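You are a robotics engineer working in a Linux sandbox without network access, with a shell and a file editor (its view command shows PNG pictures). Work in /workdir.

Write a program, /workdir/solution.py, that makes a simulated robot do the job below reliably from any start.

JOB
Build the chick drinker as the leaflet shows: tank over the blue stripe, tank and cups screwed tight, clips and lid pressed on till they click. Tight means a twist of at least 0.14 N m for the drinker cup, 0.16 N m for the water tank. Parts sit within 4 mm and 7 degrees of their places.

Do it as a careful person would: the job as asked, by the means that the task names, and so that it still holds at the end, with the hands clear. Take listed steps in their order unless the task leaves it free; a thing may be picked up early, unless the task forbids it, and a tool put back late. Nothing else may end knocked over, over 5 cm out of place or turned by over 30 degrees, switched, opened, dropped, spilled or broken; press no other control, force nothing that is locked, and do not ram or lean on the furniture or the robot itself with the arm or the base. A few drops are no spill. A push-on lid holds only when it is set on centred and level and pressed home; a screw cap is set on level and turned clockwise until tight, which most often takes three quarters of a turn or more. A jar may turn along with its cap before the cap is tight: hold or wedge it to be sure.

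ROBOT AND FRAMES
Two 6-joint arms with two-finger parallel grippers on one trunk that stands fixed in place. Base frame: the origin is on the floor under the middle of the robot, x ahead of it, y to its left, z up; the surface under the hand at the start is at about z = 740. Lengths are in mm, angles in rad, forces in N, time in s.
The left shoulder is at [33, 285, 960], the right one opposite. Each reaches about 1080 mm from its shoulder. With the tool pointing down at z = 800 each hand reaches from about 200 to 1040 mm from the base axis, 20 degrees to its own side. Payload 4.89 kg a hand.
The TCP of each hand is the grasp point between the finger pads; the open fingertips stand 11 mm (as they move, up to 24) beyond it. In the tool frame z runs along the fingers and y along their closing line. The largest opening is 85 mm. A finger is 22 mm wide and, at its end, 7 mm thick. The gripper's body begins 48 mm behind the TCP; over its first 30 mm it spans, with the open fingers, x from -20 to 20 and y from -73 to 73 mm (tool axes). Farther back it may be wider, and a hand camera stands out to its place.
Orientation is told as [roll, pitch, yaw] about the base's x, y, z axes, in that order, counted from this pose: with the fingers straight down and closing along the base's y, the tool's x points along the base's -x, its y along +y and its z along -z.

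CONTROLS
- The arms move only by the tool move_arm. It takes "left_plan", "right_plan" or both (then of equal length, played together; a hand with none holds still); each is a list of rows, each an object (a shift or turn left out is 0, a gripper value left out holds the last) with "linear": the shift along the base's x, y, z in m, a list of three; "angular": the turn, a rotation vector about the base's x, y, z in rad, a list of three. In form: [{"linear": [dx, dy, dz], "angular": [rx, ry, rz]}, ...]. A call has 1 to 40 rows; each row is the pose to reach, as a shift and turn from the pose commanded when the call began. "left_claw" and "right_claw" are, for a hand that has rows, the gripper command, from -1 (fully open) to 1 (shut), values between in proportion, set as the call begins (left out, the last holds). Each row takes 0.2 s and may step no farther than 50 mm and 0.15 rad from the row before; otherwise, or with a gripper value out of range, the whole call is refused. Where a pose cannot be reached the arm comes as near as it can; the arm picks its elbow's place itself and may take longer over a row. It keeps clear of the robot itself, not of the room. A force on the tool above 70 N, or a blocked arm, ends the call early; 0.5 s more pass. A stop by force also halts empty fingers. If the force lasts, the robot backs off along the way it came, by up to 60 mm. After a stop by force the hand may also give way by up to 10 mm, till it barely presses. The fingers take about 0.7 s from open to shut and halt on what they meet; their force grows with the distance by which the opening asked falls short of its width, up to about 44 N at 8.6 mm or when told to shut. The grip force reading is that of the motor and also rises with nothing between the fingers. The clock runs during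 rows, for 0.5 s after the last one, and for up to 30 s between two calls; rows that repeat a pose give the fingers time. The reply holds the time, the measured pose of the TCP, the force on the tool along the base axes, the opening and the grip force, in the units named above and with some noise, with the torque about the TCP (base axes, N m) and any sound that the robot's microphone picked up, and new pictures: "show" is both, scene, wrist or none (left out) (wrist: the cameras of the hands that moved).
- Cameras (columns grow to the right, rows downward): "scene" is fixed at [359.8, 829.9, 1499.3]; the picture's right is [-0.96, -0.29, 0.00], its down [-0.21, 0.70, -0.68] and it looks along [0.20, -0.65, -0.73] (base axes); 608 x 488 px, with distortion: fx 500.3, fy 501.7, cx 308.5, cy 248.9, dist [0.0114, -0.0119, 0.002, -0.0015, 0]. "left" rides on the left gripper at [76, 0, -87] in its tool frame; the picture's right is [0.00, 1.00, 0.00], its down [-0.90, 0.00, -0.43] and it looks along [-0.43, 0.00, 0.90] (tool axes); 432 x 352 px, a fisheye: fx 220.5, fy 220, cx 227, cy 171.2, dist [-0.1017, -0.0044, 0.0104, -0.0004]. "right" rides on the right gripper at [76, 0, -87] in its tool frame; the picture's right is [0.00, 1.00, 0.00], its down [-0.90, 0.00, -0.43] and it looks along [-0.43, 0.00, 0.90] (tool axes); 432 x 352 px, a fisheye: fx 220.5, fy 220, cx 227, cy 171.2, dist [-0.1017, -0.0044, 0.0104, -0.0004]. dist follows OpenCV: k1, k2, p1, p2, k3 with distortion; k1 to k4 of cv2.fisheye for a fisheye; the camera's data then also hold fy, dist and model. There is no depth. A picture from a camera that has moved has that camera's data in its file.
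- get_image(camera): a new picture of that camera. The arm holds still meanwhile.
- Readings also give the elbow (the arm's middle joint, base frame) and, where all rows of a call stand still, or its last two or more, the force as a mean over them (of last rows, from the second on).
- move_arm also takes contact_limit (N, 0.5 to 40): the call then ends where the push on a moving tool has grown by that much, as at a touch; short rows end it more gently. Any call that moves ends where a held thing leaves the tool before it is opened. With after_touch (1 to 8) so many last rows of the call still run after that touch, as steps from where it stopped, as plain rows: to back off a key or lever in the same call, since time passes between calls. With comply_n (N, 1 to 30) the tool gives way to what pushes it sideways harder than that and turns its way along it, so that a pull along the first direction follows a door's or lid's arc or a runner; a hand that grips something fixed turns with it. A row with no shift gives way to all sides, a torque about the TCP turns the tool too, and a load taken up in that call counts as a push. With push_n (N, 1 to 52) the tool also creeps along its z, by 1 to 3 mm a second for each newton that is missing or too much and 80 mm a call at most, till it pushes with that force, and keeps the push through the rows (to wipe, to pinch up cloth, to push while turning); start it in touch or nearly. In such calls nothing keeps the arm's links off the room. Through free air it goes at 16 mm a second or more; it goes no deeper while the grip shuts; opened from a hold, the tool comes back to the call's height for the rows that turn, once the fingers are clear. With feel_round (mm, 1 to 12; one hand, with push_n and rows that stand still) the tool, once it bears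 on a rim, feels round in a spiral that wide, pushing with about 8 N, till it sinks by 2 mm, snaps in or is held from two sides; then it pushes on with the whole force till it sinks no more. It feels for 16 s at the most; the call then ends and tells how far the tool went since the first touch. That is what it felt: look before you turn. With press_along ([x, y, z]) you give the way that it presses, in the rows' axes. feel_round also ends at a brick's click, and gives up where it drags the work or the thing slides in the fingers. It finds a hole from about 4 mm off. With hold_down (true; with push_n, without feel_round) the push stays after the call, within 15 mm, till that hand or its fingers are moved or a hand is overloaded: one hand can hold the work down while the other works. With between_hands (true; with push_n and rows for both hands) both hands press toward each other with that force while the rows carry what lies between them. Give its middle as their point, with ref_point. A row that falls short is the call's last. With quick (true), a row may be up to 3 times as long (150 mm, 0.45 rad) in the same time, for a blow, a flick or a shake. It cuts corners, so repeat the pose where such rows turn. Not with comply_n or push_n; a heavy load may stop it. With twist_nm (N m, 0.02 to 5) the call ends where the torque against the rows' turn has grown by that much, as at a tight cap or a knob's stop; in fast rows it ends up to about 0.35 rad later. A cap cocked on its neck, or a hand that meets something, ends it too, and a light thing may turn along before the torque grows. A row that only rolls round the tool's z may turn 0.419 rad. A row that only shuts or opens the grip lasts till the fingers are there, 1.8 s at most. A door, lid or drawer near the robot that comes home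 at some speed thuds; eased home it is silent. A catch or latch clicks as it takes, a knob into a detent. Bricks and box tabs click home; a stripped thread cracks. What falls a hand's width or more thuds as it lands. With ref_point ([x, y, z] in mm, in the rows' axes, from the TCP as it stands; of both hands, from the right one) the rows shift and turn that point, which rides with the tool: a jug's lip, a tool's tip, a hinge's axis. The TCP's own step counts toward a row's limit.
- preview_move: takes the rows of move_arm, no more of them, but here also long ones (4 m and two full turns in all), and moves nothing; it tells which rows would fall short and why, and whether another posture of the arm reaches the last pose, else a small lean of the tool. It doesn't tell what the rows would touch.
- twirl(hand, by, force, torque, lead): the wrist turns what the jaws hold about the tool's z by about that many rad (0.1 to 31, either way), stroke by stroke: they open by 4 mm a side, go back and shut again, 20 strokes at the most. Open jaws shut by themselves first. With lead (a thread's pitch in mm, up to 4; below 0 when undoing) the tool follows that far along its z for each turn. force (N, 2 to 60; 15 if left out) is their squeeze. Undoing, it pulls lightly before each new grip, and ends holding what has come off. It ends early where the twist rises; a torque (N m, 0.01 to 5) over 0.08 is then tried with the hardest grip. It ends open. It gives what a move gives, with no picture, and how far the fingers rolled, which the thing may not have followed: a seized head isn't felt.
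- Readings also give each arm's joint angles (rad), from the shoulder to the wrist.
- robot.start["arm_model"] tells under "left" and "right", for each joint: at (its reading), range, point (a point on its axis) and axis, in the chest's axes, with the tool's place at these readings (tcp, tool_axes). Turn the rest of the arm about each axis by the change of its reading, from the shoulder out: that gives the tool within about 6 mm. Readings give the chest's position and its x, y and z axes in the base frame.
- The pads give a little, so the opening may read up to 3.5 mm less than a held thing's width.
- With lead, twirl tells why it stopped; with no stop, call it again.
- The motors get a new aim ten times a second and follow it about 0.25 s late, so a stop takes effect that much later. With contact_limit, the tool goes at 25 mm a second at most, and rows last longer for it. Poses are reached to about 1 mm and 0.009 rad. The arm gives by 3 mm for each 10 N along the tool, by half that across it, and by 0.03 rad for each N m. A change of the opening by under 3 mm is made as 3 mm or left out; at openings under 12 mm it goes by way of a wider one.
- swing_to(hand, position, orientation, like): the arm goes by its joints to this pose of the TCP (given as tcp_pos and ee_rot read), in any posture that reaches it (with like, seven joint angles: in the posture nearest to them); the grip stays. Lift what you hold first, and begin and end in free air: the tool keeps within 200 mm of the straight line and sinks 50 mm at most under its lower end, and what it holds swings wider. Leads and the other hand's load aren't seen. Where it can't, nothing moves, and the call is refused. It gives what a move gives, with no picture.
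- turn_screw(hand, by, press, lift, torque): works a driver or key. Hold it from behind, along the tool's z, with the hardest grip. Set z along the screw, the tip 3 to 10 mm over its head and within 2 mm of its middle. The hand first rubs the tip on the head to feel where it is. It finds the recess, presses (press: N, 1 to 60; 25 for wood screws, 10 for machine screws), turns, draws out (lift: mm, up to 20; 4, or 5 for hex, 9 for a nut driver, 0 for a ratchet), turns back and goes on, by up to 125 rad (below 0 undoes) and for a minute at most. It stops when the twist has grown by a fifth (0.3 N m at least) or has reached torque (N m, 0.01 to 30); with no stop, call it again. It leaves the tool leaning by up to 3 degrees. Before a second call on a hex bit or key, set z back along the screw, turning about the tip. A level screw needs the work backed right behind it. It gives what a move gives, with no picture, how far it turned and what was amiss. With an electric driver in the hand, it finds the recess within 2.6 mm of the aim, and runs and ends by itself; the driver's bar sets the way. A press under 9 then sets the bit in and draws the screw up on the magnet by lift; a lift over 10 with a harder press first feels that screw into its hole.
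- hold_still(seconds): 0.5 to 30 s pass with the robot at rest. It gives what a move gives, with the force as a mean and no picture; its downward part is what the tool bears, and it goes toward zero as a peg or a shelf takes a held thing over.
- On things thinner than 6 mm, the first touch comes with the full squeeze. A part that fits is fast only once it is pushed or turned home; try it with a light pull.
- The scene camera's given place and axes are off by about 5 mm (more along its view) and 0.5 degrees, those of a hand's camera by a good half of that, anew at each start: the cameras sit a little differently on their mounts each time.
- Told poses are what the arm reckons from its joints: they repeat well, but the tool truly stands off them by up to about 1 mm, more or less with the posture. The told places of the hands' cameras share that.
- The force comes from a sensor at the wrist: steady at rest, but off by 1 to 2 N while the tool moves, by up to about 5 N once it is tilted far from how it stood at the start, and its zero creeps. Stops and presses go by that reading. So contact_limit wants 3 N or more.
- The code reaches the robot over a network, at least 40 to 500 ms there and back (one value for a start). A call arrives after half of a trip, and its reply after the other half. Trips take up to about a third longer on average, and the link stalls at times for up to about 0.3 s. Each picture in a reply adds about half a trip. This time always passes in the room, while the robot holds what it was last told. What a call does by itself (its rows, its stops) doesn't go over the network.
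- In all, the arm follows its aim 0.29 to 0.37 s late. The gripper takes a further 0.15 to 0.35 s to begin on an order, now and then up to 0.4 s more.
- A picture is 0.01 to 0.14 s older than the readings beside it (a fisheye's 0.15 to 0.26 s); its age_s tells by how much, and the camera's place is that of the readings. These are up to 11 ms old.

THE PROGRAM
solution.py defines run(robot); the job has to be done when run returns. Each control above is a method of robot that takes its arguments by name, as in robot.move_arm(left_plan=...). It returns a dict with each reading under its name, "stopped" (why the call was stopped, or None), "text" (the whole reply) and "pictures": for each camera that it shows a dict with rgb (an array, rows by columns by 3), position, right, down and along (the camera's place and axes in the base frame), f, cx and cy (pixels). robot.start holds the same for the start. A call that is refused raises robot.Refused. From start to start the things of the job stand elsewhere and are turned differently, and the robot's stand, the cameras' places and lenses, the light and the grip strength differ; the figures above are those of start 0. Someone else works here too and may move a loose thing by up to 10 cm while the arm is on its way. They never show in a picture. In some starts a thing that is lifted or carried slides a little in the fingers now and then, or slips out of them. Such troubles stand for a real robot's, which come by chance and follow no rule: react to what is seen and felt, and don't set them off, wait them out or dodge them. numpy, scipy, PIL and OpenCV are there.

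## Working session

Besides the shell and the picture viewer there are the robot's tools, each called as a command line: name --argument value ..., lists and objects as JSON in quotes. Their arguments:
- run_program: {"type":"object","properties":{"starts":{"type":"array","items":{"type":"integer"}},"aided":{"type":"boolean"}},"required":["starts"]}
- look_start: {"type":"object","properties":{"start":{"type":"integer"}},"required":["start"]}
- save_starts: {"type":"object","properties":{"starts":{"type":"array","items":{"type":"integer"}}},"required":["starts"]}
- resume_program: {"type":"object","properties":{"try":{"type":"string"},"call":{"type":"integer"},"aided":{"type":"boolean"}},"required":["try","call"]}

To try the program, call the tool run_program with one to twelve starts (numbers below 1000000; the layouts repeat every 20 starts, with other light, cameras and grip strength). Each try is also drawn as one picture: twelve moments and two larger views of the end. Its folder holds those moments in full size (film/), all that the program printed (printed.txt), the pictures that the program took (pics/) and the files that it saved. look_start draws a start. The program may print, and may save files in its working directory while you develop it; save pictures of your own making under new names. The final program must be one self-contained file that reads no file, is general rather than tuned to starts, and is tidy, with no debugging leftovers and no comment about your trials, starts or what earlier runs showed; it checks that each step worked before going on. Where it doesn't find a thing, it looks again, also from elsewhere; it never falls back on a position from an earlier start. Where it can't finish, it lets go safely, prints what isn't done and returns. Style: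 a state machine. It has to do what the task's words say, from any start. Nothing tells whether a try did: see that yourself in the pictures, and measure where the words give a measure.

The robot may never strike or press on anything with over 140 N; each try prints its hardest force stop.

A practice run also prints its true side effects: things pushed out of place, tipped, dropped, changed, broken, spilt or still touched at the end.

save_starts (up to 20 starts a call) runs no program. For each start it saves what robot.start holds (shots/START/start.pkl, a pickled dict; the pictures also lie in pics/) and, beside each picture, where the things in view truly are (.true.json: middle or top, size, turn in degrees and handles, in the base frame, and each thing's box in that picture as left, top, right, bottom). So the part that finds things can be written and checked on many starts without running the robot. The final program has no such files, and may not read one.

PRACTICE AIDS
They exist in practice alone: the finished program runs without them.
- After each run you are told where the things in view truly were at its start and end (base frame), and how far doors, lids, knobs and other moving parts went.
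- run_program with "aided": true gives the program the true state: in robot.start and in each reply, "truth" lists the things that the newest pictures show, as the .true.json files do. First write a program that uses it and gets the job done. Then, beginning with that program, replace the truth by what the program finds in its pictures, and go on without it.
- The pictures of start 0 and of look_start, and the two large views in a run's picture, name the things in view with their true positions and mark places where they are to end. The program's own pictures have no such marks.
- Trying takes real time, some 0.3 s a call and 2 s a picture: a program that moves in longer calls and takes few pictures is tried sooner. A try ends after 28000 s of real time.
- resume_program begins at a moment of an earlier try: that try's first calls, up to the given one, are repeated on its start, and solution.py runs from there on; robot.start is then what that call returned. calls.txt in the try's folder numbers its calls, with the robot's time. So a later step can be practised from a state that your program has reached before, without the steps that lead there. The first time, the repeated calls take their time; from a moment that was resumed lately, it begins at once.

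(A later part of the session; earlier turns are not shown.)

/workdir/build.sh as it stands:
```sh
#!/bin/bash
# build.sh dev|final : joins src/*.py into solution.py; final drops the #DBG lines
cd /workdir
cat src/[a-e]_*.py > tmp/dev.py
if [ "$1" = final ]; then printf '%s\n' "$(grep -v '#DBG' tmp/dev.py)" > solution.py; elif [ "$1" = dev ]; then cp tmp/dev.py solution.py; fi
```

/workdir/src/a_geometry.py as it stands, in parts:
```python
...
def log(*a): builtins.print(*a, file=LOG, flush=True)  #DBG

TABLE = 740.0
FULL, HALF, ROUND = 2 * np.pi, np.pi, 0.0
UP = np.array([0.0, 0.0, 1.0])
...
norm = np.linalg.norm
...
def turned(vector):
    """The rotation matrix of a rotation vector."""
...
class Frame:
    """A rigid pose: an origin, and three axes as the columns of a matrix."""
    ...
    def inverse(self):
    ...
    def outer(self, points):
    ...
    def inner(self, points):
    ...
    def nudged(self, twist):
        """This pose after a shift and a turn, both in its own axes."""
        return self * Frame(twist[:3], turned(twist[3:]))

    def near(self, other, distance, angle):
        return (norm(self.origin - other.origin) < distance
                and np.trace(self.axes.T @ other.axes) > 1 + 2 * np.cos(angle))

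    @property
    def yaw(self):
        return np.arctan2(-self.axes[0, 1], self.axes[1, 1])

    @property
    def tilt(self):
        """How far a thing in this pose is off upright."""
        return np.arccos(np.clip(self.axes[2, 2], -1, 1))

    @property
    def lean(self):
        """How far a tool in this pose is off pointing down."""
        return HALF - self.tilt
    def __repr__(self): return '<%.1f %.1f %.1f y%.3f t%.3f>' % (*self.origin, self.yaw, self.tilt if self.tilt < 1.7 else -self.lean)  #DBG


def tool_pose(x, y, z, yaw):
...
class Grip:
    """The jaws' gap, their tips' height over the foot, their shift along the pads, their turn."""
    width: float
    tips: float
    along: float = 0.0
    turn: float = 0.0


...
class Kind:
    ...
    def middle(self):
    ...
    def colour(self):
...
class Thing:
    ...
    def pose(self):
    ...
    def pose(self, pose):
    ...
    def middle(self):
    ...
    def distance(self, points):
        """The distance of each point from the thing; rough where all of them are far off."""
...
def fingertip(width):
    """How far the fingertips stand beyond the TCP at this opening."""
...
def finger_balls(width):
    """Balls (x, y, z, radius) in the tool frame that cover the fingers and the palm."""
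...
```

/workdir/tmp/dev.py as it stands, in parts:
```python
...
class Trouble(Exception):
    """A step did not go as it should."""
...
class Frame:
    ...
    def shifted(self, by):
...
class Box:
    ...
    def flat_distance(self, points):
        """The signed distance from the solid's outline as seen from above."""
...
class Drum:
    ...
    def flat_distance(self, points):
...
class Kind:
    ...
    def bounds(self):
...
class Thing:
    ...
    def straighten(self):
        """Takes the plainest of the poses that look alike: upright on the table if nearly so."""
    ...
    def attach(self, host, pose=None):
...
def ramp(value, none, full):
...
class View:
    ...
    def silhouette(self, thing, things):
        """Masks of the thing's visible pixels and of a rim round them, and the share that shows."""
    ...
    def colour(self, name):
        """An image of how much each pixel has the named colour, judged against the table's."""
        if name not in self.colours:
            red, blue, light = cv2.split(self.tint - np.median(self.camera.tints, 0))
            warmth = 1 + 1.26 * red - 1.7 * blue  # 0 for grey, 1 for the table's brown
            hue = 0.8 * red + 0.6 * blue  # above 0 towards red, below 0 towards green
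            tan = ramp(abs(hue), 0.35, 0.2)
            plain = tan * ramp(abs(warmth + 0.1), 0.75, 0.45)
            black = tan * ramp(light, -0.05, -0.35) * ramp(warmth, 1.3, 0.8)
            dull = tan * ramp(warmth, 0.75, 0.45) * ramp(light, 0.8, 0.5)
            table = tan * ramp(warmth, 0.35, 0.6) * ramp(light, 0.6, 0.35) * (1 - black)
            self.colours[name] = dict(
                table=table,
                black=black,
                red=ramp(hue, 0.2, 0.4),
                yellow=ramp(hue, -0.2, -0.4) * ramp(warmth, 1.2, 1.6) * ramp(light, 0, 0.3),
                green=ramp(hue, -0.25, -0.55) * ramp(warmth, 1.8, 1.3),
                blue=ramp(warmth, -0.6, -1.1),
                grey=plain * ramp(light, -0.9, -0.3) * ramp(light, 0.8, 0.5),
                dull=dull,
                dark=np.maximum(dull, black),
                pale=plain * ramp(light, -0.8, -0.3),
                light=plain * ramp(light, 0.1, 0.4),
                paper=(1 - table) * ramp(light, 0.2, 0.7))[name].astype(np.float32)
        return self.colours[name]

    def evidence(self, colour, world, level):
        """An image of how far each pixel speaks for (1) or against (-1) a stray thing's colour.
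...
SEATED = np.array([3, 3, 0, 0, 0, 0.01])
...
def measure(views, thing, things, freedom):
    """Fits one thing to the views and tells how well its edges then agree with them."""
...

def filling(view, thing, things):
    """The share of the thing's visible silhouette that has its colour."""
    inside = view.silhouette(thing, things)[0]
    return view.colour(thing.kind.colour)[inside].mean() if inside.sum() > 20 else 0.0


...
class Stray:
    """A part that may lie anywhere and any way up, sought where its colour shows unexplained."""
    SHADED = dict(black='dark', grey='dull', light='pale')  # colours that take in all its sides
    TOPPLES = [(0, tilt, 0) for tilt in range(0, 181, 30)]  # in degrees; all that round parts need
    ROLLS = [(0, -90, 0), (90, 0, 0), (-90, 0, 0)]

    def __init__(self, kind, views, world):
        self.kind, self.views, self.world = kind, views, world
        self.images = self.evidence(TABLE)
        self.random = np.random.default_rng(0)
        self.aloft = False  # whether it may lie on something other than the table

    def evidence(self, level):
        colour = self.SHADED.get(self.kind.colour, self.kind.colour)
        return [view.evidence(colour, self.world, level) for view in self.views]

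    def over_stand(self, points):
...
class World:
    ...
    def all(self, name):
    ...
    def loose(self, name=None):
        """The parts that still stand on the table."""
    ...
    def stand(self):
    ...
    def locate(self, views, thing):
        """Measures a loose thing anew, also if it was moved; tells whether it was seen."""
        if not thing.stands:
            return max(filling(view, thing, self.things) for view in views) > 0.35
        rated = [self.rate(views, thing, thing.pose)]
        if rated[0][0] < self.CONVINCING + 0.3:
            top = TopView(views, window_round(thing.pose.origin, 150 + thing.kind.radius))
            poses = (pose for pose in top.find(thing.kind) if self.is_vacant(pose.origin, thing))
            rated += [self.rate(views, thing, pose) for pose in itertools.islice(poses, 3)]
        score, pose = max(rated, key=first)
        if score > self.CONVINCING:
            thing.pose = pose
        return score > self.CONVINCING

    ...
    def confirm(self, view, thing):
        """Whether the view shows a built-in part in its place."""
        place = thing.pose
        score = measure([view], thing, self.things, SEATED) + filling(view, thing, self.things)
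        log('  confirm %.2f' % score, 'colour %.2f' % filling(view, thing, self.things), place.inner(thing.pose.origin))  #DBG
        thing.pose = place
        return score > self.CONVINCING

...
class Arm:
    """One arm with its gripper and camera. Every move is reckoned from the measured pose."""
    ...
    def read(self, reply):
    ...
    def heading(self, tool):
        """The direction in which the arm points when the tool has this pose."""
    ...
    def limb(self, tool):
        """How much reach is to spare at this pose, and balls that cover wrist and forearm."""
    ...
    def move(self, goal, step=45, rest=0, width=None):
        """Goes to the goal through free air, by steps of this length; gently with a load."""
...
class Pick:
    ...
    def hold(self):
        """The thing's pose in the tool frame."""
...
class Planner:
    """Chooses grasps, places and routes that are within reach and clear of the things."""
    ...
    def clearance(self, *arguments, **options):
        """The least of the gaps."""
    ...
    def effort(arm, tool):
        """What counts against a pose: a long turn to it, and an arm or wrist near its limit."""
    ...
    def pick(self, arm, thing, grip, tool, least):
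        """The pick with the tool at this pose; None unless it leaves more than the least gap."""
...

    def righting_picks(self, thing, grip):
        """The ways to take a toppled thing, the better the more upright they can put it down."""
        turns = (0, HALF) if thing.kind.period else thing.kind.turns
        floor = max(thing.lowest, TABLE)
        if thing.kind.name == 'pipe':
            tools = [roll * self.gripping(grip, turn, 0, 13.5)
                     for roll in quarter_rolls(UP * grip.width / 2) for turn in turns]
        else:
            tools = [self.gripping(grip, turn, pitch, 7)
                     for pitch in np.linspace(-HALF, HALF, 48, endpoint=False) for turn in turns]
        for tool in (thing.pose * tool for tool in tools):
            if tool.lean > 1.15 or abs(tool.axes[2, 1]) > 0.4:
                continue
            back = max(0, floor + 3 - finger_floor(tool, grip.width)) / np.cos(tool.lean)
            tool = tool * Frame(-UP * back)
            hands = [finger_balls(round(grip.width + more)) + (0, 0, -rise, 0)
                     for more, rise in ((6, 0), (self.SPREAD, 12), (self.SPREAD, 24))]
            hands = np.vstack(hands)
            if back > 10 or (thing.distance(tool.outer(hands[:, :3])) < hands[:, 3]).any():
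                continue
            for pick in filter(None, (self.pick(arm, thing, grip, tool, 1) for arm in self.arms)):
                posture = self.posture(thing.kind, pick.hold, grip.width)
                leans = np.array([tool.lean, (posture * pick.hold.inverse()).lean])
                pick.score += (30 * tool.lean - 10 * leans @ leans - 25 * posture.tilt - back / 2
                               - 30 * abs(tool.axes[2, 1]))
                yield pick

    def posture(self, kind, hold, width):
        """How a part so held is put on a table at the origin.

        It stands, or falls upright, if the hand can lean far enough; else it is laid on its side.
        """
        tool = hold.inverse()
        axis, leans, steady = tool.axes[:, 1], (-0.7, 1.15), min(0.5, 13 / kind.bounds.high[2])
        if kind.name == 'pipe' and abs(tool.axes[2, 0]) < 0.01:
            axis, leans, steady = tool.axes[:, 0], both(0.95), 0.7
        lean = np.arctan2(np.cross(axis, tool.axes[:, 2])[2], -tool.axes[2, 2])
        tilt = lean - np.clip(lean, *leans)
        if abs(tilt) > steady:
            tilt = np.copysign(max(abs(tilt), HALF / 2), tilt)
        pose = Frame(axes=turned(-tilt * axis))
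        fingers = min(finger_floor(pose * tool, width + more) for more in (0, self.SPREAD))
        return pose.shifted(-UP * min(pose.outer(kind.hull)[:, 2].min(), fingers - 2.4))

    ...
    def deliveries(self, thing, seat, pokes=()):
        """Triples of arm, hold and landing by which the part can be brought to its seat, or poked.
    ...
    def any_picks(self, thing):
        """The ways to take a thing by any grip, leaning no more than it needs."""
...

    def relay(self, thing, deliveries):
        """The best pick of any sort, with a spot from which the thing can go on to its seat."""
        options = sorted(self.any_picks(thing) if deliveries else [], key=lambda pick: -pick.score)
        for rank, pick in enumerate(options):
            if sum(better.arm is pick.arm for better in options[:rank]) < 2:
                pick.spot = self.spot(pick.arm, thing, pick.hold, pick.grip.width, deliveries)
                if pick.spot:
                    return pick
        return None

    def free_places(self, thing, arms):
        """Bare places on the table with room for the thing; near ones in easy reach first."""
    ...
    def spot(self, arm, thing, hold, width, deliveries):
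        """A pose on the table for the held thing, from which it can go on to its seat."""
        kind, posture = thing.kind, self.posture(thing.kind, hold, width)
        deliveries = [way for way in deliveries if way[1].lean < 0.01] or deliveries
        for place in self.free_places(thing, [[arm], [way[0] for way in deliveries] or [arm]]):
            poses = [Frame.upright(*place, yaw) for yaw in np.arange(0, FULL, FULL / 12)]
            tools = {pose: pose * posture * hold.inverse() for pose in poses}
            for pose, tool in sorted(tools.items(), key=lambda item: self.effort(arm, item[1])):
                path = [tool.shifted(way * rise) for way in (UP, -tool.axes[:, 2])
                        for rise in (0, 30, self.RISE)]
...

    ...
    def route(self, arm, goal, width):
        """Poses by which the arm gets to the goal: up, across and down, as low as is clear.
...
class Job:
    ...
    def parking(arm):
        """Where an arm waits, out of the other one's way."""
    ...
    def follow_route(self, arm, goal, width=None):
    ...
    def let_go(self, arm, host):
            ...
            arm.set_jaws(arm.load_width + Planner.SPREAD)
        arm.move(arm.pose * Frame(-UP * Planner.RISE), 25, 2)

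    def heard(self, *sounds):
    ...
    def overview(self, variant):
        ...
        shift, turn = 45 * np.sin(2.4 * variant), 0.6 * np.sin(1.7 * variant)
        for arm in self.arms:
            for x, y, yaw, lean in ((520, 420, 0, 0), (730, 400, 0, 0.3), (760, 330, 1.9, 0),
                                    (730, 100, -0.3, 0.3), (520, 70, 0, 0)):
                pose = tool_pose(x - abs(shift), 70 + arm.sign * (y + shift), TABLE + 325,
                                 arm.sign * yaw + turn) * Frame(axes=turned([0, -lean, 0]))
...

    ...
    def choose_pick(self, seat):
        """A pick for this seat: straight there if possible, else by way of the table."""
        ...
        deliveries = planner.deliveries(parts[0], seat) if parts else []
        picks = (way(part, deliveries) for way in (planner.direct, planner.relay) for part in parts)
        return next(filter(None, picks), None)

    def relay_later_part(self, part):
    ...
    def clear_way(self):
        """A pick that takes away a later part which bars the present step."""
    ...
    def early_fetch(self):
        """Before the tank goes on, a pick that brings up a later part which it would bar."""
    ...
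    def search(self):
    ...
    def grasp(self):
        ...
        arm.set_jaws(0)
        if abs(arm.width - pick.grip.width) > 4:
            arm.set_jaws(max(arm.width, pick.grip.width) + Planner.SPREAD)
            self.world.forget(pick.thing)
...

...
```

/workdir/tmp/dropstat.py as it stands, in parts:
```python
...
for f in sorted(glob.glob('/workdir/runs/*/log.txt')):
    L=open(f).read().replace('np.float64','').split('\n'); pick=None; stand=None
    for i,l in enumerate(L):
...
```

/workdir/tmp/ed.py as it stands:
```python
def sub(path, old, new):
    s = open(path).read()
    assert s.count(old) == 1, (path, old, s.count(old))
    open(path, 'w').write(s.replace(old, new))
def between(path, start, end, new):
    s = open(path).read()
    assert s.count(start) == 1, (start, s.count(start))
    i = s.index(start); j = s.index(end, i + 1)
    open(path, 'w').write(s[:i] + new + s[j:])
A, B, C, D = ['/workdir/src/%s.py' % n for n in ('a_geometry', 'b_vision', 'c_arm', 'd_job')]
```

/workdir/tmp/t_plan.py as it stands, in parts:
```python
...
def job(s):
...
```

View /workdir/tmp/c.png

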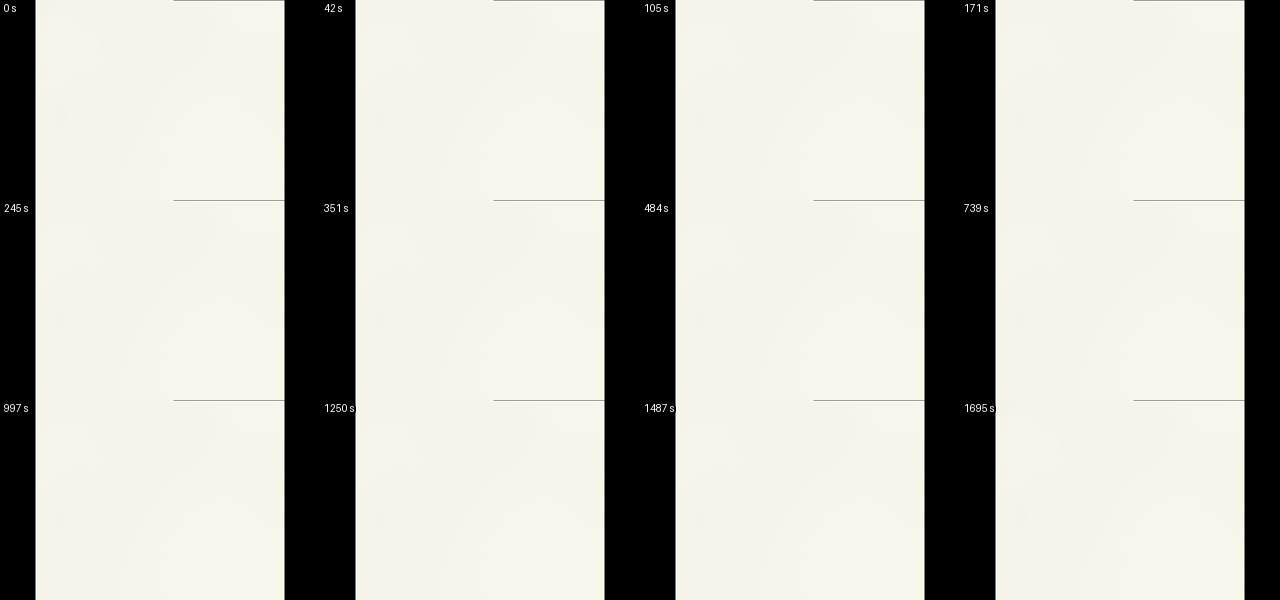

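```bash
cd /workdir; cat > tmp/e43.py <<'EOF'
from ed import *
# dark faces
sub(B, '''            dull = tan * ramp(warmth, 0.75, 0.45) * ramp(light, 0.8, 0.5)
''', '''            gloom = ramp(light, -0.9, -1.5)  # darker than shadows on the table
            dull = np.maximum(gloom, tan * ramp(warmth, 0.75, 0.45) * ramp(light, 0.8, 0.5))
''')
sub(B, '''def filling(view, thing, things):
    """The share of the thing's visible silhouette that has its colour."""
    inside = view.silhouette(thing, things)[0]
    return view.colour(thing.kind.colour)[inside].mean() if inside.sum() > 20 else 0.0
''', '''def filling(view, thing, things, colour):
    """The share of the thing's visible silhouette that has this colour."""
    inside = view.silhouette(thing, things)[0]
    return view.colour(colour)[inside].mean() if inside.sum() > 20 else 0.0
''')
sub(B, '''    SHADED = dict(black='dark', grey='dull', light='pale')  # colours that take in all its sides
''', '')
sub(B, '''        colour = self.SHADED.get(self.kind.colour, self.kind.colour)
        return [view.evidence(colour, self.world, level) for view in self.views]
''', '''        return [view.evidence(self.kind.shaded, self.world, level) for view in self.views]
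''')
sub(A, '''    @property
    def turns(self):
''', '''    @property
    def shaded(self):
        """A colour that takes in its shaded sides too."""
        return dict(black='dark', grey='dull', light='pale').get(self.colour, self.colour)

    @property
    def turns(self):
''')
sub(B, '''            return max(filling(view, thing, self.things) for view in views) > 0.35
''', '''            return any(filling(view, thing, self.things, thing.kind.shaded) > 0.3 for view in views)
''')
sub(B, '''        score = measure([view], thing, self.things, SEATED) + filling(view, thing, self.things)
        log('  confirm %.2f' % score, 'colour %.2f' % filling(view, thing, self.things), place.inner(thing.pose.origin))  #DBG
''', '''        score = measure([view], thing, self.things, SEATED)
        score += filling(view, thing, self.things, thing.kind.colour)
        log('  confirm %.2f' % score, 'colour %.2f' % filling(view, thing, self.things, thing.kind.colour), place.inner(thing.pose.origin))  #DBG
''')
# pinches
sub(A, '''    """The jaws' gap, their tips' height over the foot, their shift along the pads, their turn."""
    width: float
    tips: float
    along: float = 0.0
    turn: float = 0.0
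''', '''    """How the jaws sit on a part."""
    width: float
    tips: float = 0.0  # their height over its foot
    along: float = 0.0  # the shift along the pads
    turn: float = 0.0
    give: float = 0.0  # how much narrower the part may get as it turns between them
''')
sub(C, '''            hands = [finger_balls(round(grip.width + more)) + (0, 0, -rise, 0)
                     for more, rise in ((6, 0), (self.SPREAD, 12), (self.SPREAD, 24))]
            hands = np.vstack(hands)
            if back > 10 or (thing.distance(tool.outer(hands[:, :3])) < hands[:, 3]).any():
                continue
''', '''            if back > 10 or not self.straddles(tool, grip.width, thing):
                continue
''')
sub(C, '''    def righting_picks(self, thing, grip):
''', '''    def straddles(self, tool, width, thing):
        """Whether the open fingers get round the thing without touching it."""
        balls = np.vstack([finger_balls(round(width + more)) + (0, 0, -rise, 0)
                           for more, rise in ((6, 0), (self.SPREAD, 12), (self.SPREAD, 24))])
        return (thing.distance(tool.outer(balls[:, :3])) > balls[:, 3]).all()

    def righting_picks(self, thing, grip):
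''')
sub(C, "posture = self.posture(thing.kind, pick.hold, grip.width)", "posture = self.posture(thing, pick.hold, grip.width)")
sub(C, "kind, posture = thing.kind, self.posture(thing.kind, hold, width)", "kind, posture = thing.kind, self.posture(thing, hold, width)")
sub(C, '''    def posture(self, kind, hold, width):
        """How a part so held is put on a table at the origin.

        It stands, or falls upright, if the hand can lean far enough; else it is laid on its side.
        """
        tool = hold.inverse()
''', '''    def pinch(self, thing, pads):
        """The picks with the middle of the pads about here, if the part will not squirt out."""
        steps = (-10, -4, 4, 10), np.arange(4, -27, -6), np.arange(-42, 43)
        x, z, y = np.meshgrid(*steps, indexing='ij')
        inside = thing.distance(pads.outer(np.stack([x, y, z], -1))) < 0
        low, high = y.min(-1, where=inside, initial=99), y.max(-1, where=inside, initial=-99)
        width, chord = high.max() - low.min() + 1, (high - low)[1:3, 1:].max()
        if chord < max(10, (high - low).max() - 2) or width > Arm.OPEN - self.SPREAD:
            return
        tool = pads * Frame((0, (high.max() + low.min()) / 2, 7 - fingertip(width)))
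        grip = Grip(width, give=width - 12)
        for arm in self.arms if self.straddles(tool, width, thing) else ():
            if (pick := self.pick(arm, thing, grip, tool, 1)):
                if self.clearance(arm, [tool], chord, [thing]) > 0:
                    pick.score -= (width - chord + norm(pads.origin - thing.middle)) / 2
                    yield pick

    def pinches(self, thing):
        """The ways to nip a part that lies in a tight place, by whatever sides can be reached."""
        points, options = thing.pose.outer(thing.kind.hull), []
        for lean in (0, 0.35, -0.35, 0.7, -0.7):
            lowest = max(thing.lowest, TABLE) + 10 + 8 * abs(lean)
            heights = {max(lowest, points[:, 2].max() - depth) for depth in (14, 28)}
            for yaw, height in itertools.product(np.arange(0, FULL, FULL / 24), heights):
                upright = tool_pose(*thing.middle[:2], height, yaw)
                reach = min(abs(upright.inner(points)[:, 0]).max(), 60)
                for shift in np.linspace(-0.8, 0.8, 7) * reach:
                    options += self.pinch(thing, upright.nudged([shift, 0, 0, 0, lean, 0]))
        return options

    def posture(self, thing, hold, width):
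        """How a part so held is put on a table at the origin.

        It stands, or falls upright, if the hand can lean far enough; else it is laid on its side.
        Held between its top and foot, it is put down as it lies.
        """
        kind, tool = thing.kind, hold.inverse()
''')
sub(C, '''        pose = Frame(axes=turned(-tilt * axis))
''', '''        pose = Frame(axes=turned(-tilt * axis) if abs(axis[2]) < 0.3 else thing.pose.axes)
''')
sub(C, '''    def relay(self, thing, deliveries):
        """The best pick of any sort, with a spot from which the thing can go on to its seat."""
        options = sorted(self.any_picks(thing) if deliveries else [], key=lambda pick: -pick.score)
''', '''    def relay(self, thing, deliveries, pinching=False):
        """The best pick of any sort, with a spot from which the thing can go on to its seat."""
        picks = self.pinches if pinching else self.any_picks
        options = sorted(picks(thing) if deliveries else [], key=lambda pick: -pick.score)
''')
sub(D, '''        picks = (way(part, deliveries) for way in (planner.direct, planner.relay) for part in parts)
        return next(filter(None, picks), None)
''', '''        ways = planner.direct, planner.relay, functools.partial(planner.relay, pinching=True)
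        return next(filter(None, (way(part, deliveries) for way in ways for part in parts)), None)
''')
sub(D, '''        if abs(arm.width - pick.grip.width) > 4:
''', '''        if not -4 - pick.grip.give < arm.width - pick.grip.width < 4:
''')
# a lift within reach
sub(D, '''        arm.move(arm.pose * Frame(-UP * Planner.RISE), 25, 2)
''', '''        goals = [arm.pose * Frame(-UP * rise) for rise in (Planner.RISE, 55, 42)]
        arm.move(max(goals, key=lambda goal: min(arm.limb(goal)[0], 0)), 25, 2)
''')
# the end pose
sub(D, '''        for arm in self.arms:
            with contextlib.suppress(Trouble):
                self.follow_route(arm, tool_pose(400, 400 * arm.sign, TABLE + 320, 0), Arm.OPEN)
''', '''        for arm in sorted(self.arms, key=lambda arm: arm is not self.arm):
            facing = tool_pose(520, 100 + 380 * arm.sign, TABLE + 350, -0.9 * arm.sign)
            with contextlib.suppress(Trouble):
                self.follow_route(arm, facing * Frame(axes=turned([0, -0.6, 0])), Arm.OPEN)
''')
EOF
cd tmp && python e43.py && cd .. && ./build.sh && cat tmp/t_plan.py | head -50; cd tmp; time python t_stray.py '033_start65/inspect[1-4]??.pkl' 2>&1 | cut -c1-170 | tail -32
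```

```text
# planner on the 20 true layouts, no robot
import sys,os,time,pickle; os.chdir('/workdir'); sys.path.insert(0,'tmp'); from lay import L; os.chdir('tmp')
from dev import *
class Rob:
    start=pickle.load(open('/workdir/shots/0/start.pkl','rb'))
class Top:
    def is_bare(s,x,y,r): return x-r>s.x0
def job(s):
    j=Job(Rob); W=j.world
    for t in L[s]:
        n=t['name'].split()[-1]
        if n in KINDS and n!='leaflet': W.things.append(Thing(KINDS[n],Frame.upright(*t['centre'][:2],740,np.radians(t['yaw']))))
    st=W.all('stand')[0].pose.origin; W.is_bare=lambda p,r: p[0]-r>st[0]-400
    LF={2:(988,16,-93),4:(1136,95,-91),7:(1114,32,-88),12:(1127,94,-91),15:(1071,-66,-83),18:(1132,160,-94),8:(1005,-70,-90),11:(993,201,-90)}
    x,y,a=LF.get(s,(st[0]+310,st[1]-60,-90)); W.things.append(Thing(KINDS['leaflet'],Frame.upright(x,y,740,np.radians(a+90))*Frame((-96.5,0,0))))
    j.seats=leaflet_steps(W.all('stand')[0])
    for a in j.arms: a.pose=j.parking(a)
    return j
if __name__=='__main__':
  for s in map(int,sys.argv[1:]) if len(sys.argv)>1 else range(20):
    j=job(s); P=j.planner; o=[]; t0=time.time(); zmax=0
    def go(arm,goal,w):
        global zmax
        for b in j.arms:
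            if b is not arm: P.route(b,j.parking(b),60); b.pose=j.parking(b)
        r=P.route(arm,goal,w); arm.pose=goal
    try:
      for seat in j.seats:
        j.seat=seat
        for k in range(6):
            pk=j.early_fetch() or j.choose_pick(seat) or j.clear_way()
            if not pk: raise Trouble('no pick '+seat.part)
            arm,th=pk.arm,pk.thing; go(arm,pk.lookout,pk.grip.width+14); th.host,th.offset,arm.load=arm,pk.hold,th
            gap=P.clearance(arm,[pk.tool],pk.grip.width+14)
            o.append(arm.side[0].upper()+th.kind.name[:3]+('~' if pk.spot else '')+(f'{np.degrees(pk.tool.tilt):.0f}' if pk.tool.tilt>.01 else '')+(f'[{gap:.0f}]' if gap<12 else ''))
            if pk.spot:
                go(arm,(pk.spot*pk.hold.inverse()).shifted(UP*60),pk.grip.width); th.host=None; th.offset=pk.spot; arm.load=None; continue
            l=P.landing(arm,th,pk.hold,pk.grip.width,seat); go(arm,l.lookout,pk.grip.width)
            arm.load=None; th.attach(seat.bearer,seat.pose*l.turn); seat.thing=th; arm.pose=(th.pose*pk.hold.inverse()).shifted(UP*68); break
        else: raise Trouble('loop')
    except Trouble as e: o.append('TROUBLE '+str(e))
    print(s,f'{time.time()-t0:.0f}s',*o,flush=True)
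033_65/inspect192 plug fit ['1.25'] [-0.5 -0.7 -0.4] tilt 84/90 5.3s -> ('left', 24, 'score 2', 'lean 0.70', 'tilt 0.09', 'lean 0.70')
033_65/inspect213 plug fit ['1.09'] [-0.6 -0.1  0.1] tilt 86/90 4.4s -> ('left', 24, 'score 0', 'lean 0.72', 'tilt 0.09', 'lean 0.70')
033_65/inspect219 plug NEGATIVE [] None
033_65/inspect228 plug NEGATIVE [] None
033_65/inspect261 plug fit ['1.22'] [-0.7 -0.4  0.4] tilt 86/90 4.5s -> ('left', 24, 'score 3', 'lean 0.73', 'tilt 0.09', 'lean 0.70')
033_65/inspect268 plug NEGATIVE [] None
033_65/inspect302 plug fit ['1.16'] [-0.8 -0.4  1.8] tilt 89/90 4.8s -> ('left', 24, 'score 4', 'lean 0.78', 'tilt 0.09', 'lean 0.70')
033_65/inspect308 plug NEGATIVE [] None
033_65/inspect343 plug fit ['1.19'] [-0.8 -0.6  1.8] tilt 88/90 4.5s -> ('right', 24, 'score 5', 'lean 0.63', 'tilt 0.00', 'lean 0.92')
033_65/inspect364 plug fit ['1.13'] [-0.9 -0.6  1.4] tilt 88/90 4.3s -> ('right', 24, 'score 5', 'lean 0.62', 'tilt 0.00', 'lean 0.92')
033_65/inspect370 plug NEGATIVE [] None
033_65/inspect379 plug NEGATIVE [] None
033_65/inspect412 plug fit ['1.28'] [-0.4 -0.7  0.2] tilt 85/90 4.3s -> ('left', 24, 'score 2', 'lean 0.72', 'tilt 0.09', 'lean 0.70')
033_65/inspect433 plug fit ['1.16'] [-0.7 -0.5  1.5] tilt 88/90 4.4s -> ('left', 24, 'score 2', 'lean 0.76', 'tilt 0.09', 'lean 0.70')
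033_65/inspect439 plug NEGATIVE [] None
033_65/inspect448 plug NEGATIVE [] None
033_65/inspect482 plug fit ['1.06'] [-0.1  0.4  0.2] tilt 87/90 4.6s -> ('left', 24, 'score -0', 'lean 0.49', 'tilt 0.00', 'lean 1.05')
real	0m45.295s
user	0m46.072s
sys	0m0.464s
```

```bash
cd /workdir/tmp; (python t_stray.py '02*/inspect*.pkl' '032*/inspect*.pkl' '033_start6[0-46-7]/inspect*.pkl' '0*/drop*.pkl' '02*/search*.pkl' '032*/search*.pkl' '033_start6[0-46-7]/search*.pkl' > reg1.txt 2>&1 &) ; cat > t_tight.py <<'EOF'
# planner with parts dropped in tight places
from t_plan import *
import dev; dev.log=lambda *a:0
POST=dict(clip=[(0,0,0),(180,0,0),(0,90,0),(90,0,0)],plug=[(0,0,0),(0,90,0),(0,-90,0)],cup=[(0,0,0),(0,180,0),(0,54,0),(0,90,0)],float=[(0,0,0),(0,103,0)],
  strainer=[(0,0,0),(0,180,0),(0,79,0)],lid=[(0,0,0),(0,135,0),(0,180,0)],tank=[(0,0,0),(0,90,0),(0,180,0)],pipe=[(0,0,0),(90,0,0),(-90,0,0)])
def case(seed, where):
    rnd=np.random.default_rng(seed); s=seed%20; j=job(s); W=j.world; k=rnd.integers(len(j.seats))
    for seat in j.seats[:k]:
        th=W.loose(seat.part)[0]; th.attach(seat.bearer,seat.pose); seat.thing=th
    seat=j.seat=j.seats[k]; parts=W.loose(seat.part); th=parts[rnd.integers(len(parts))]
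    for o in parts:
        if o is not th: W.things.remove(o)
    p0=th.pose.origin; st=W.stand
    post=POST[seat.part][rnd.integers(len(POST[seat.part]))]
    others=[t for t in W.things if t is not th]
    for _ in range(20000):
        ax=turned(UP*rnd.uniform(0,FULL))@turned(np.radians(post))
        if where=='open': p=p0+np.r_[rnd.normal(0,50,2),0]
        elif where=='part': 
            lo=[t for t in W.loose() if t is not th] or [st]
            p=lo[rnd.integers(len(lo))].pose.origin+np.r_[rnd.normal(0,60,2),0]
        else: p=st.pose.origin+np.r_[rnd.uniform(-1,1,2)*(200,330),0]
        pose=Frame(p,ax); pts=pose.outer(th.kind.hull); pose=pose.shifted(UP*(TABLE+40.3*(where=='ledge')-pts[:,2].min())); pts=pose.outer(th.kind.hull)
        if where=='ledge':
            if st.kind.bounds.flat_distance(st.pose.inner(pose.outer(th.kind.middle)))>-3: continue
            pts=pts[pts[:,2]>TABLE+43]
        gap=min(t.distance(pts).min() for t in others)
        th.pose=pose
        if gap>0.5 and min(th.distance(t.pose.outer(t.kind.hull)).min() for t in others)>0.2 and (where in('open','ledge') or (st.distance(pts).min() if where=='wall' else gap)<15): break
    else: return None
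    if post==(0,0,0) and where!='ledge': th.straighten()
    return j,th,post
def play(j,th):
    P=j.planner; o=[]; seat=j.seat
    def go(arm,goal,w):
        for b in j.arms:
            if b is not arm: b.pose=j.parking(b)
        P.route(arm,goal,w); arm.pose=goal
    try:
        for k in range(7):
            pk=j.early_fetch() or j.choose_pick(seat) or j.clear_way()
            if not pk: raise Trouble('no pick')
            arm,t=pk.arm,pk.thing; go(arm,pk.lookout,pk.grip.width+14); hold=pk.hold; t.host,t.offset,arm.load=arm,hold,t
            o.append(arm.side[0].upper()+(t.kind.name[:3] if t is not th else '')+('P' if pk.grip.give else '~' if pk.spot else '')+'%.1f'%pk.tool.lean)
            if not pk.spot: return True,o
            go(arm,(pk.spot*hold.inverse()).shifted(UP*60),pk.grip.width); t.host=None; t.offset=pk.spot; arm.load=None
            if pk.spot.tilt<min(0.5,13/t.kind.bounds.high[2])+.01: t.pose=Frame.upright(*t.middle[:2],TABLE,t.pose.yaw)
            else: t.pose=t.pose.shifted(UP*(TABLE-t.lowest))
            t.straighten()
        raise Trouble('loop')
    except Trouble as e: return False,o+[str(e)]
if __name__=='__main__':
    where=sys.argv[1]; n=ok=0
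    for seed in (range(int(sys.argv[2]),int(sys.argv[3])) if len(sys.argv)==4 else map(int,sys.argv[2].split(','))):
        c=case(seed,where)
        if not c: continue
        j,th,post=c; t0=time.time(); rel=(th.middle-j.world.stand.pose.origin).round(); pos=th.middle.round()
        good,o=play(j,th); n+=1; ok+=good
        print('ok  ' if good else 'FAIL',where,seed,th.kind.name,post,'rel',rel,'x',pos[0],'%.0fs'%(time.time()-t0),*o,flush=True)
    print(where,ok,'of',n)
EOF
timeout 560 python t_tight.py wall 0 60 > wall.txt 2>&1; grep -v "^ok" wall.txt | cut -c1-150; grep -c "P[01]" wall.txt
```

```text
FAIL wall 18 strainer (0, 180, 0) rel [ 81. 132.  20.] x 966.0 8s no pick
FAIL wall 31 cup (0, 90, 0) rel [ 86. -10.  25.] x 821.0 6s L~0.3 L~0.0 L~0.0 L~0.0 L~0.0 L~0.0 L~0.0 loop
FAIL wall 33 strainer (0, 180, 0) rel [ 85. 136.  20.] x 870.0 7s L~0.3 L~0.2 L~0.7 L~0.7 L~0.7 L~0.7 L~0.7 loop
FAIL wall 38 plug (0, 0, 0) rel [  76. -103.   12.] x 961.0 2s no pick
FAIL wall 49 pipe (90, 0, 0) rel [ -85. -171.   14.] x 750.0 28s L~0.0 LP0.0 LP0.0 LP0.0 LP0.0 LP0.0 LP0.0 loop
FAIL wall 56 cup (0, 180, 0) rel [90. 29. 19.] x 775.0 7s L~0.4 L~0.2 L~0.0 L~0.0 L~0.0 L~0.0 L~0.0 loop
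wall 54 of 60
18
```

```bash
cd /workdir/tmp; cat reg1.txt | awk '{print}' | grep -v "wide" | cut -c1-110 | awk '{printf "%s %s %s %s %s | ", $1,$2,$3,$4,$5; for(i=6;i<=NF;i++) if($i=="tilt"){printf "%s", $(i+1); break}; printf "\n"}' | sed 's/inspect/i/' | paste - - | column -t -s$'\t' | cut -c1-170; grep wide reg1.txt | grep -v "\[0[],]" ; grep -c wide reg1.txt; pgrep -f t_stray
cat > t_dbg.py <<'EOF'
from t_tight import *
for seed in (31,33,49):
    j,th,post=case(seed,'wall'); P=j.planner
    for k in range(3):
        pk=j.choose_pick(j.seat); print(seed,k,th.kind.name,'tilt %.2f'%th.pose.tilt,th.middle.round(),'-> lean %.2f score %.1f spot tilt %.2f lean %.2f'%(pk.tool.lean,pk.score,pk.spot.tilt,(pk.spot*pk.hold.inverse()).lean), pk.grip)
        th.pose=pk.spot; th.pose=th.pose.shifted(UP*(TABLE-th.lowest)); th.straighten()
    o=sorted(P.any_picks(th),key=lambda p:-p.score)
    print([(p.arm.side[0],round(p.score),round(p.tool.lean,2),round(P.posture(th,p.hold,p.grip.width).tilt,2)) for p in o[:14]])
EOF
python t_dbg.py | sed 's/np.float64//g'
```

```text
0
19659
31 0 cup tilt 1.57 [821. 170. 765.] -> lean 0.26 score -26.5 spot tilt 1.57 lean 0.26 Grip(width=50, tips=20, along=0.0, turn=0.0, give=0.0)
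31 1 cup tilt 1.57 [606. 140. 765.] -> lean 0.00 score -18.7 spot tilt 1.57 lean 0.00 Grip(width=50, tips=20, along=0.0, turn=0.0, give=0.0)
31 2 cup tilt 1.57 [600. 134. 765.] -> lean 0.00 score -17.4 spot tilt 1.57 lean 0.00 Grip(width=50, tips=20, along=0.0, turn=0.0, give=0.0)
[('l', -17, (0.0), (1.57)), ('l', -18, (0.13), (1.57)), ('l', -18, (0.13), (1.57)), ('l', -19, (0.26), (1.57)), ('r', -20, (0.13), (0.29)), ('r', -21, (0.26), (1.57)), ('l', -21, (0.39), (1.57)), ('r', -21, (0.29), (0.29)), ('r', -22, (0.39), (1.57)), ('l', -23, (0.52), (1.57)), ('r', -24, (0.13), (1.57)), ('l', -24, (0.26), (1.57)), ('r', -24, (0.52), (1.57)), ('r', -24, (0.0), (1.57))]
33 0 strainer tilt 3.14 [870. 366. 760.] -> lean 0.26 score -59.0 spot tilt 2.18 lean 0.70 Grip(width=54, tips=26.5, along=0.0, turn=0.0, give=0.0)
33 1 strainer tilt 2.18 [834. 464. 774.] -> lean 0.18 score -30.1 spot tilt 1.66 lean 0.70 Grip(width=54, tips=26.5, along=0.0, turn=0.0, give=0.0)
33 2 strainer tilt 1.66 [840. 463. 769.] -> lean 0.34 score -28.9 spot tilt 0.29 lean 1.15 Grip(width=54, tips=26.5, along=0.0, turn=0.0, give=0.0)
[('l', 17, (0.16), (0.0)), ('l', 16, (0.03), (0.0)), ('l', 16, (0.03), (0.0)), ('l', 16, (0.17), (0.0)), ('l', 16, (0.08), (0.0)), ('l', 15, (0.1), (0.0)), ('l', 15, (0.17), (0.0)), ('l', 15, (0.1), (0.0)), ('l', 15, (0.19), (0.0)), ('l', 15, (0.08), (0.0)), ('l', 14, (0.13), (0.0)), ('l', 14, (0.29), (0.0)), ('l', 14, (0.14), (0.0)), ('l', 14, (0.23), (0.0))]
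49 0 pipe tilt 1.57 [750. -91. 754.] -> lean 0.00 score -10.4 spot tilt 0.62 lean 0.95 Grip(width=22, tips=7, along=0.0, turn=0.0, give=0.0)
49 1 pipe tilt 0.62 [796. 322. 760.] -> lean 0.00 score 15.9 spot tilt 0.00 lean 0.62 Grip(width=np.int64(27), tips=0.0, along=0.0, turn=0.0, give=np.int64(15))bash: column: command not found
Traceback (most recent call last):
  File "/workdir/tmp/t_dbg.py", line 5, in <module>
    pk=j.choose_pick(j.seat); print(seed,k,th.kind.name,'tilt %.2f'%th.pose.tilt,th.middle.round(),'-> lean %.2f score %.1f spot tilt %.2f lean %.2f'%(pk.tool.lean,pk.score,pk.spot.tilt,(pk.spot*pk.hold.inverse()).lean), pk.grip)
                                                                                                                                                                             ^^^^^^^^^^^^
AttributeError: 'NoneType' object has no attribute 'tilt'
```

```bash
cd /workdir; cat > tmp/e44.py <<'EOF'
from ed import *
sub(C, '''                posture = self.posture(thing, pick.hold, grip.width)
                leans = np.array([tool.lean, (posture * pick.hold.inverse()).lean])
                pick.score += (30 * tool.lean - 10 * leans @ leans - 25 * posture.tilt - back / 2
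                               - 30 * abs(tool.axes[2, 1]))
                yield pick
''', '''                posture = self.posture(thing, pick.hold, grip.width)
                leans = np.array([tool.lean, (posture * pick.hold.inverse()).lean])
                futile = posture.tilt > max(thing.pose.tilt - 0.3, 0.75)
                pick.score += (30 * tool.lean - 10 * leans @ leans - 25 * posture.tilt - 30 * futile
                               - back / 2 - 30 * abs(tool.axes[2, 1]))
                yield pick
''')
EOF
cd tmp; python e44.py; cd ..; ./build.sh; cd tmp; sed -i 's/if pk.spot.tilt<min(0.5,13\/t.kind.bounds.high\[2\])+.01:/if pk.spot.tilt<(0.7 if t.kind.name=="pipe" else min(0.5,13\/t.kind.bounds.high[2]))+.01:/' t_tight.py; python t_tight.py wall 31,33,49,56 | cut -c1-150; cat > t_dbg.py <<'EOF'
from t_tight import *
for seed in (18,38):
    j,th,post=case(seed,'wall'); P=j.planner
    print(th, j.world.stand, j.world.all('leaflet'), len(P.any_picks(th)), len(P.pinches(th)), len(P.deliveries(th,j.seat)))
    for arm in j.arms:
        for lean in (0,0.35,0.7,1.0):
            t=tool_pose(*th.middle[:2],770,arm.heading(tool_pose(*th.middle,0)))*Frame(axes=turned([0,-lean,0]))
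            print(arm.side,lean,round(arm.limb(t)[0]),round(arm.limb(t*Frame(-68*UP))[0]),round(P.clearance(arm,[t],40,[th]),1),end=' | ')
        print()
EOF
python t_dbg.py | sed 's/np.float64//g'; cat reg1.txt | cut -c1-120
```

```text
ok   wall 31 cup (0, 90, 0) rel [ 86. -10.  25.] x 821.0 1s L~0.1 L0.0
ok   wall 33 strainer (0, 180, 0) rel [ 85. 136.  20.] x 870.0 5s L~0.3 L~0.2 L~0.3 L0.0
ok   wall 49 pipe (90, 0, 0) rel [ -85. -171.   14.] x 750.0 2s L~0.0 L0.0
ok   wall 56 cup (0, 180, 0) rel [90. 29. 19.] x 775.0 3s L~0.4 L~0.2 L~0.5 L0.0
wall 4 of 4
strainer<966.1 362.2 780.0 y2.480 t-0.000> stand<885.0 230.0 740.0 y-1.571 t0.000> [leaflet<1035.7 166.7 740.0 y-0.070 t0.000>] 0 0 3
right 0 -280 -285 -inf | right 0.35 -201 -180 -inf | right 0.7 -148 -102 -inf | right 1.0 -132 -70 -inf | 
left 0 11 4 -50.1 | left 0.35 90 90 -44.7 | left 0.7 90 90 -66.5 | left 1.0 90 90 -inf | 
plug<961.2 127.1 740.0 y-2.892 t0.000> stand<885.0 230.0 740.0 y-1.571 t0.000> [leaflet<1035.7 166.7 740.0 y-0.070 t0.000>] 0 0 0
right 0 -136 -142 -inf | right 0.35 -58 -37 -inf | right 0.7 -5 41 -inf | right 1.0 10 73 -inf | 
left 0 -29 -36 -inf | left 0.35 50 70 -12.1 | left 0.7 90 90 -24.1 | left 1.0 90 90 -inf | 
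```

```bash
cd /workdir/tmp; timeout 570 python t_tight.py ledge 100 160 > ledge.txt 2>&1; grep -v "^ok" ledge.txt | cut -c1-150; grep -c "P[01]" ledge.txt; wc -l reg1.txt; pgrep -f t_stray
```

```text
FAIL ledge 104 float (0, 0, 0) rel [ 30. -44.  61.] x 865.0 13s no pick
ledge 59 of 60
22
0 reg1.txt
19659
```

```bash
cd /workdir/tmp; timeout 280 python t_tight.py part 200 260 > part.txt 2>&1; grep -v "^ok" part.txt | cut -c1-150; grep -c "P[01]" part.txt; timeout 280 python t_tight.py open 300 380 > open.txt 2>&1; grep -v "^ok" open.txt | cut -c1-150; grep -c "P[01]" open.txt; wc -l reg1.txt; pgrep -f t_stray
```

```text
FAIL part 207 clip (180, 0, 0) rel [ 226. -293.   10.] x 1061.0 7s no pick
FAIL part 211 clip (180, 0, 0) rel [ -17. -177.   10.] x 718.0 4s R~0.4 L~0.0 L~0.0 L~0.0 L~0.0 L~0.0 L~0.0 loop
FAIL part 233 clip (0, 0, 0) rel [ 229. -309.   10.] x 1014.0 9s no pick
FAIL part 234 cup (0, 180, 0) rel [-107. -496.   19.] x 728.0 7s R~0.7 R~0.1 R~0.0 R~0.0 R~0.0 R~0.0 R~0.0 loop
FAIL part 252 tank (0, 90, 0) rel [335. 264.  27.] x 1170.0 5s Llid~0.6 no pick
part 55 of 60
10
open 80 of 80
1
171 reg1.txt
```

```bash
cd /workdir/tmp; python - <<'EOF'
import re
L=open('reg1.txt').read().split('\n')
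n=0
for l in L:
    if ' wide ' in l:
        n+=1
        if not re.search(r'wide \d+ \[0', l): print('W', l[:110])
    elif 'NEGATIVE' in l:
        if not l.endswith('None') or re.search(r"'0\.[5-9]", l): print('N', l[:110])
    elif 'NOT FOUND' in l: print('F', l[:110])
    elif ' fit ' in l:
        m=re.search(r"fit \[(.*?)\] \[(.*?)\] tilt (\d+)/(\d+)", l); sc=float(m[1].split(',')[-1].strip(" '")); e=[float(x) for x in m[2].split()]
        if sc<0.95 or max(map(abs,e))>3 or abs(int(m[3])-int(m[4]))>10 or '-> None' in l: print('B', l[:130])
    elif l: print('?', l[:110])
print(n, sum(' fit ' in l for l in L), sum('NEGATIVE' in l for l in L))
EOF
cat > t_dbg.py <<'EOF'
from t_tight import *
for seed in (211,234):
    j,th,post=case(seed,'part'); P=j.planner
    for k in range(4):
        pk=j.choose_pick(j.seat); print(seed,k,th.kind.name,'tilt %.2f'%th.pose.tilt,th.middle.round(),'->',pk.arm.side,'lean %.2f score %.1f spot tilt %.2f lean %.2f'%(pk.tool.lean,pk.score,pk.spot.tilt,(pk.spot*pk.hold.inverse()).lean), pk.grip.width,pk.grip.give)
        pk.arm.pose=pk.spot*pk.hold.inverse(); th.pose=pk.spot; th.pose=th.pose.shifted(UP*(TABLE-th.lowest)); th.straighten()
    o=sorted(P.any_picks(th),key=lambda p:-p.score)
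    print(th, [(p.arm.side[0],p.grip.width,round(p.score),round(p.tool.lean,2),round(P.posture(th,p.hold,p.grip.width).tilt,2)) for p in o[:10]])
EOF
python t_dbg.py 2>&1| sed 's/np.float64//g'
```

```text
B 021_4/inspect1433 strainer fit ['1.62'] [-0.5 -0.3  0.8] tilt 78/79 5.9s -> None
B 021_4/inspect575 plug fit ['1.46'] [-0.1  0.   0. ] tilt 0/90 5.3s 
B 021_4/inspect662 plug fit ['1.44'] [-0.1 -0.4  0. ] tilt 0/90 6.1s 
N 033_63/inspect580 strainer NEGATIVE ['1.30'] strainer<625.1 99.2 740.0 y-2.790 t0.000>
B 019_12/drop06_plug plug fit ['1.02'] [-2.  -3.5 -1.3] tilt 82/90 6.6s -> ('left', 24, 'score 10', 'lean 0.79', 'tilt 0.00', 'lean 
B 019_7/drop00_plug plug fit ['1.50'] [ 0.5 -0.6  0. ] tilt 0/180 5.2s 
B 019_7/drop08_cup cup fit ['1.37'] [ 1.  -0.8  0.9] tilt 89/89 10.9s -> None
W 020_4/search164 clip wide 8 [3] [-22.  -2.   9.]
W 020_7/search205 clip wide 0 [] [739. 338. 749.]
W 022_46/search483 lid wide 0 [] [685. 402. 981.]
W 022_46/search509 lid wide 0 [] [685. 402. 981.]
W 022_46/search535 lid wide 0 [] [685. 402. 981.]
W 022_46/search561 lid wide 0 [] [685. 402. 981.]
W 033_63/search573 strainer wide 2 [1] [ 5. -2.  5.]
84 73 14
211 0 clip tilt 3.14 [718.   3. 750.] -> right lean 0.39 score -47.9 spot tilt 1.60 lean 1.15 14 0.0
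211 1 clip tilt 1.60 [535. 112. 763.] -> left lean 0.03 score -47.4 spot tilt 1.57 lean 0.00 14 0.0
211 2 clip tilt 1.57 [535. 112. 762.] -> left lean 0.00 score -47.3 spot tilt 1.57 lean 0.00 14 0.0
211 3 clip tilt 1.57 [535. 112. 762.] -> left lean 0.00 score -47.3 spot tilt 1.57 lean 0.00 14 0.0
clip<530.0 120.0 762.5 y-2.304 t1.571> [('l', 14, -47, (0.0), (1.57)), ('l', 14, -48, (0.13), (1.57)), ('l', 14, -48, (0.13), (1.57)), ('l', 14, -49, (0.26), (1.57)), ('r', 14, -51, (0.26), (1.57)), ('l', 14, -51, (0.39), (1.57)), ('r', 14, -52, (0.39), (1.57)), ('l', 14, -53, (0.52), (1.57)), ('r', 14, -54, (0.52), (1.57)), ('r', 14, -55, (0.0), (1.57))]
234 0 cup tilt 3.14 [ 728. -266.  759.] -> right lean 0.65 score -35.6 spot tilt 1.79 lean 0.70 50 0.0
234 1 cup tilt 1.79 [666. -81. 769.] -> right lean 0.09 score -47.5 spot tilt 1.57 lean 0.13 50 0.0
234 2 cup tilt 1.57 [666. -80. 765.] -> right lean 0.00 score -47.3 spot tilt 1.57 lean 0.00 50 0.0
234 3 cup tilt 1.57 [666. -80. 765.] -> right lean 0.00 score -47.3 spot tilt 1.57 lean 0.00 50 0.0
cup<650.0 -90.0 765.1 y-2.618 t1.571> [('r', 50, -47, (0.0), (1.57)), ('r', 50, -48, (0.13), (1.57)), ('r', 50, -49, (0.26), (1.57)), ('r', 50, -50, (0.39), (1.57)), ('l', 50, -53, (0.0), (1.57)), ('r', 50, -53, (0.52), (1.57)), ('l', 50, -53, (0.13), (1.57)), ('r', 50, -54, (0.13), (1.57)), ('l', 50, -54, (0.26), (1.57)), ('l', 50, -54, (0.39), (1.57))]
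```

```bash
cd /workdir; cat > tmp/e45.py <<'EOF'
from ed import *
between(C, '''    def spot(self, arm, thing, hold, width, deliveries):
''', '''                path = [tool.shifted(way * rise)''', '''    def spot(self, arm, thing, hold, width, deliveries):
        """A pose on the table for the held thing, from which it can go on to its seat.

        A part that is to lie on its side is easiest to right if its top points at the robot.
        """
        kind, posture = thing.kind, self.posture(thing, hold, width)
        deliveries = [way for way in deliveries if way[1].lean < 0.01] or deliveries

        def cost(pose):
            lying = pose * posture
            return self.effort(arm, lying * hold.inverse()) + 25 * lying.axes[0, 2]

        for place in self.free_places(thing, [[arm], [way[0] for way in deliveries] or [arm]]):
            poses = [Frame.upright(*place, yaw) for yaw in np.arange(0, FULL, FULL / 12)]
            for pose in sorted(poses, key=cost):
                tool = pose * posture * hold.inverse()
''')
EOF
cd tmp; python e45.py; cd ..; ./build.sh; cd tmp; (timeout 560 python t_tight.py part 200 290 > part.txt 2>&1 &) ; timeout 560 python t_tight.py wall 0 120 > wall.txt 2>&1; grep -v "^ok" wall.txt part.txt | cut -c1-150; wc -l wall.txt part.txt
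```

```text
wall.txt:FAIL wall 18 strainer (0, 180, 0) rel [ 81. 132.  20.] x 966.0 8s no pick
wall.txt:FAIL wall 33 strainer (0, 180, 0) rel [ 85. 136.  20.] x 870.0 9s L~0.3 L~0.2 L~0.2 L~0.1 L~0.1 L~0.1 L~0.1 loop
wall.txt:FAIL wall 38 plug (0, 0, 0) rel [  76. -103.   12.] x 961.0 2s no pick
wall.txt:wall 117 of 120
part.txt:FAIL part 207 clip (180, 0, 0) rel [ 226. -293.   10.] x 1061.0 6s no pick
part.txt:FAIL part 233 clip (0, 0, 0) rel [ 229. -309.   10.] x 1014.0 9s no pick
part.txt:FAIL part 252 tank (0, 90, 0) rel [335. 264.  27.] x 1170.0 5s Llid~0.6 no pick
part.txt:part 87 of 90
  121 wall.txt
   91 part.txt
  212 total
```

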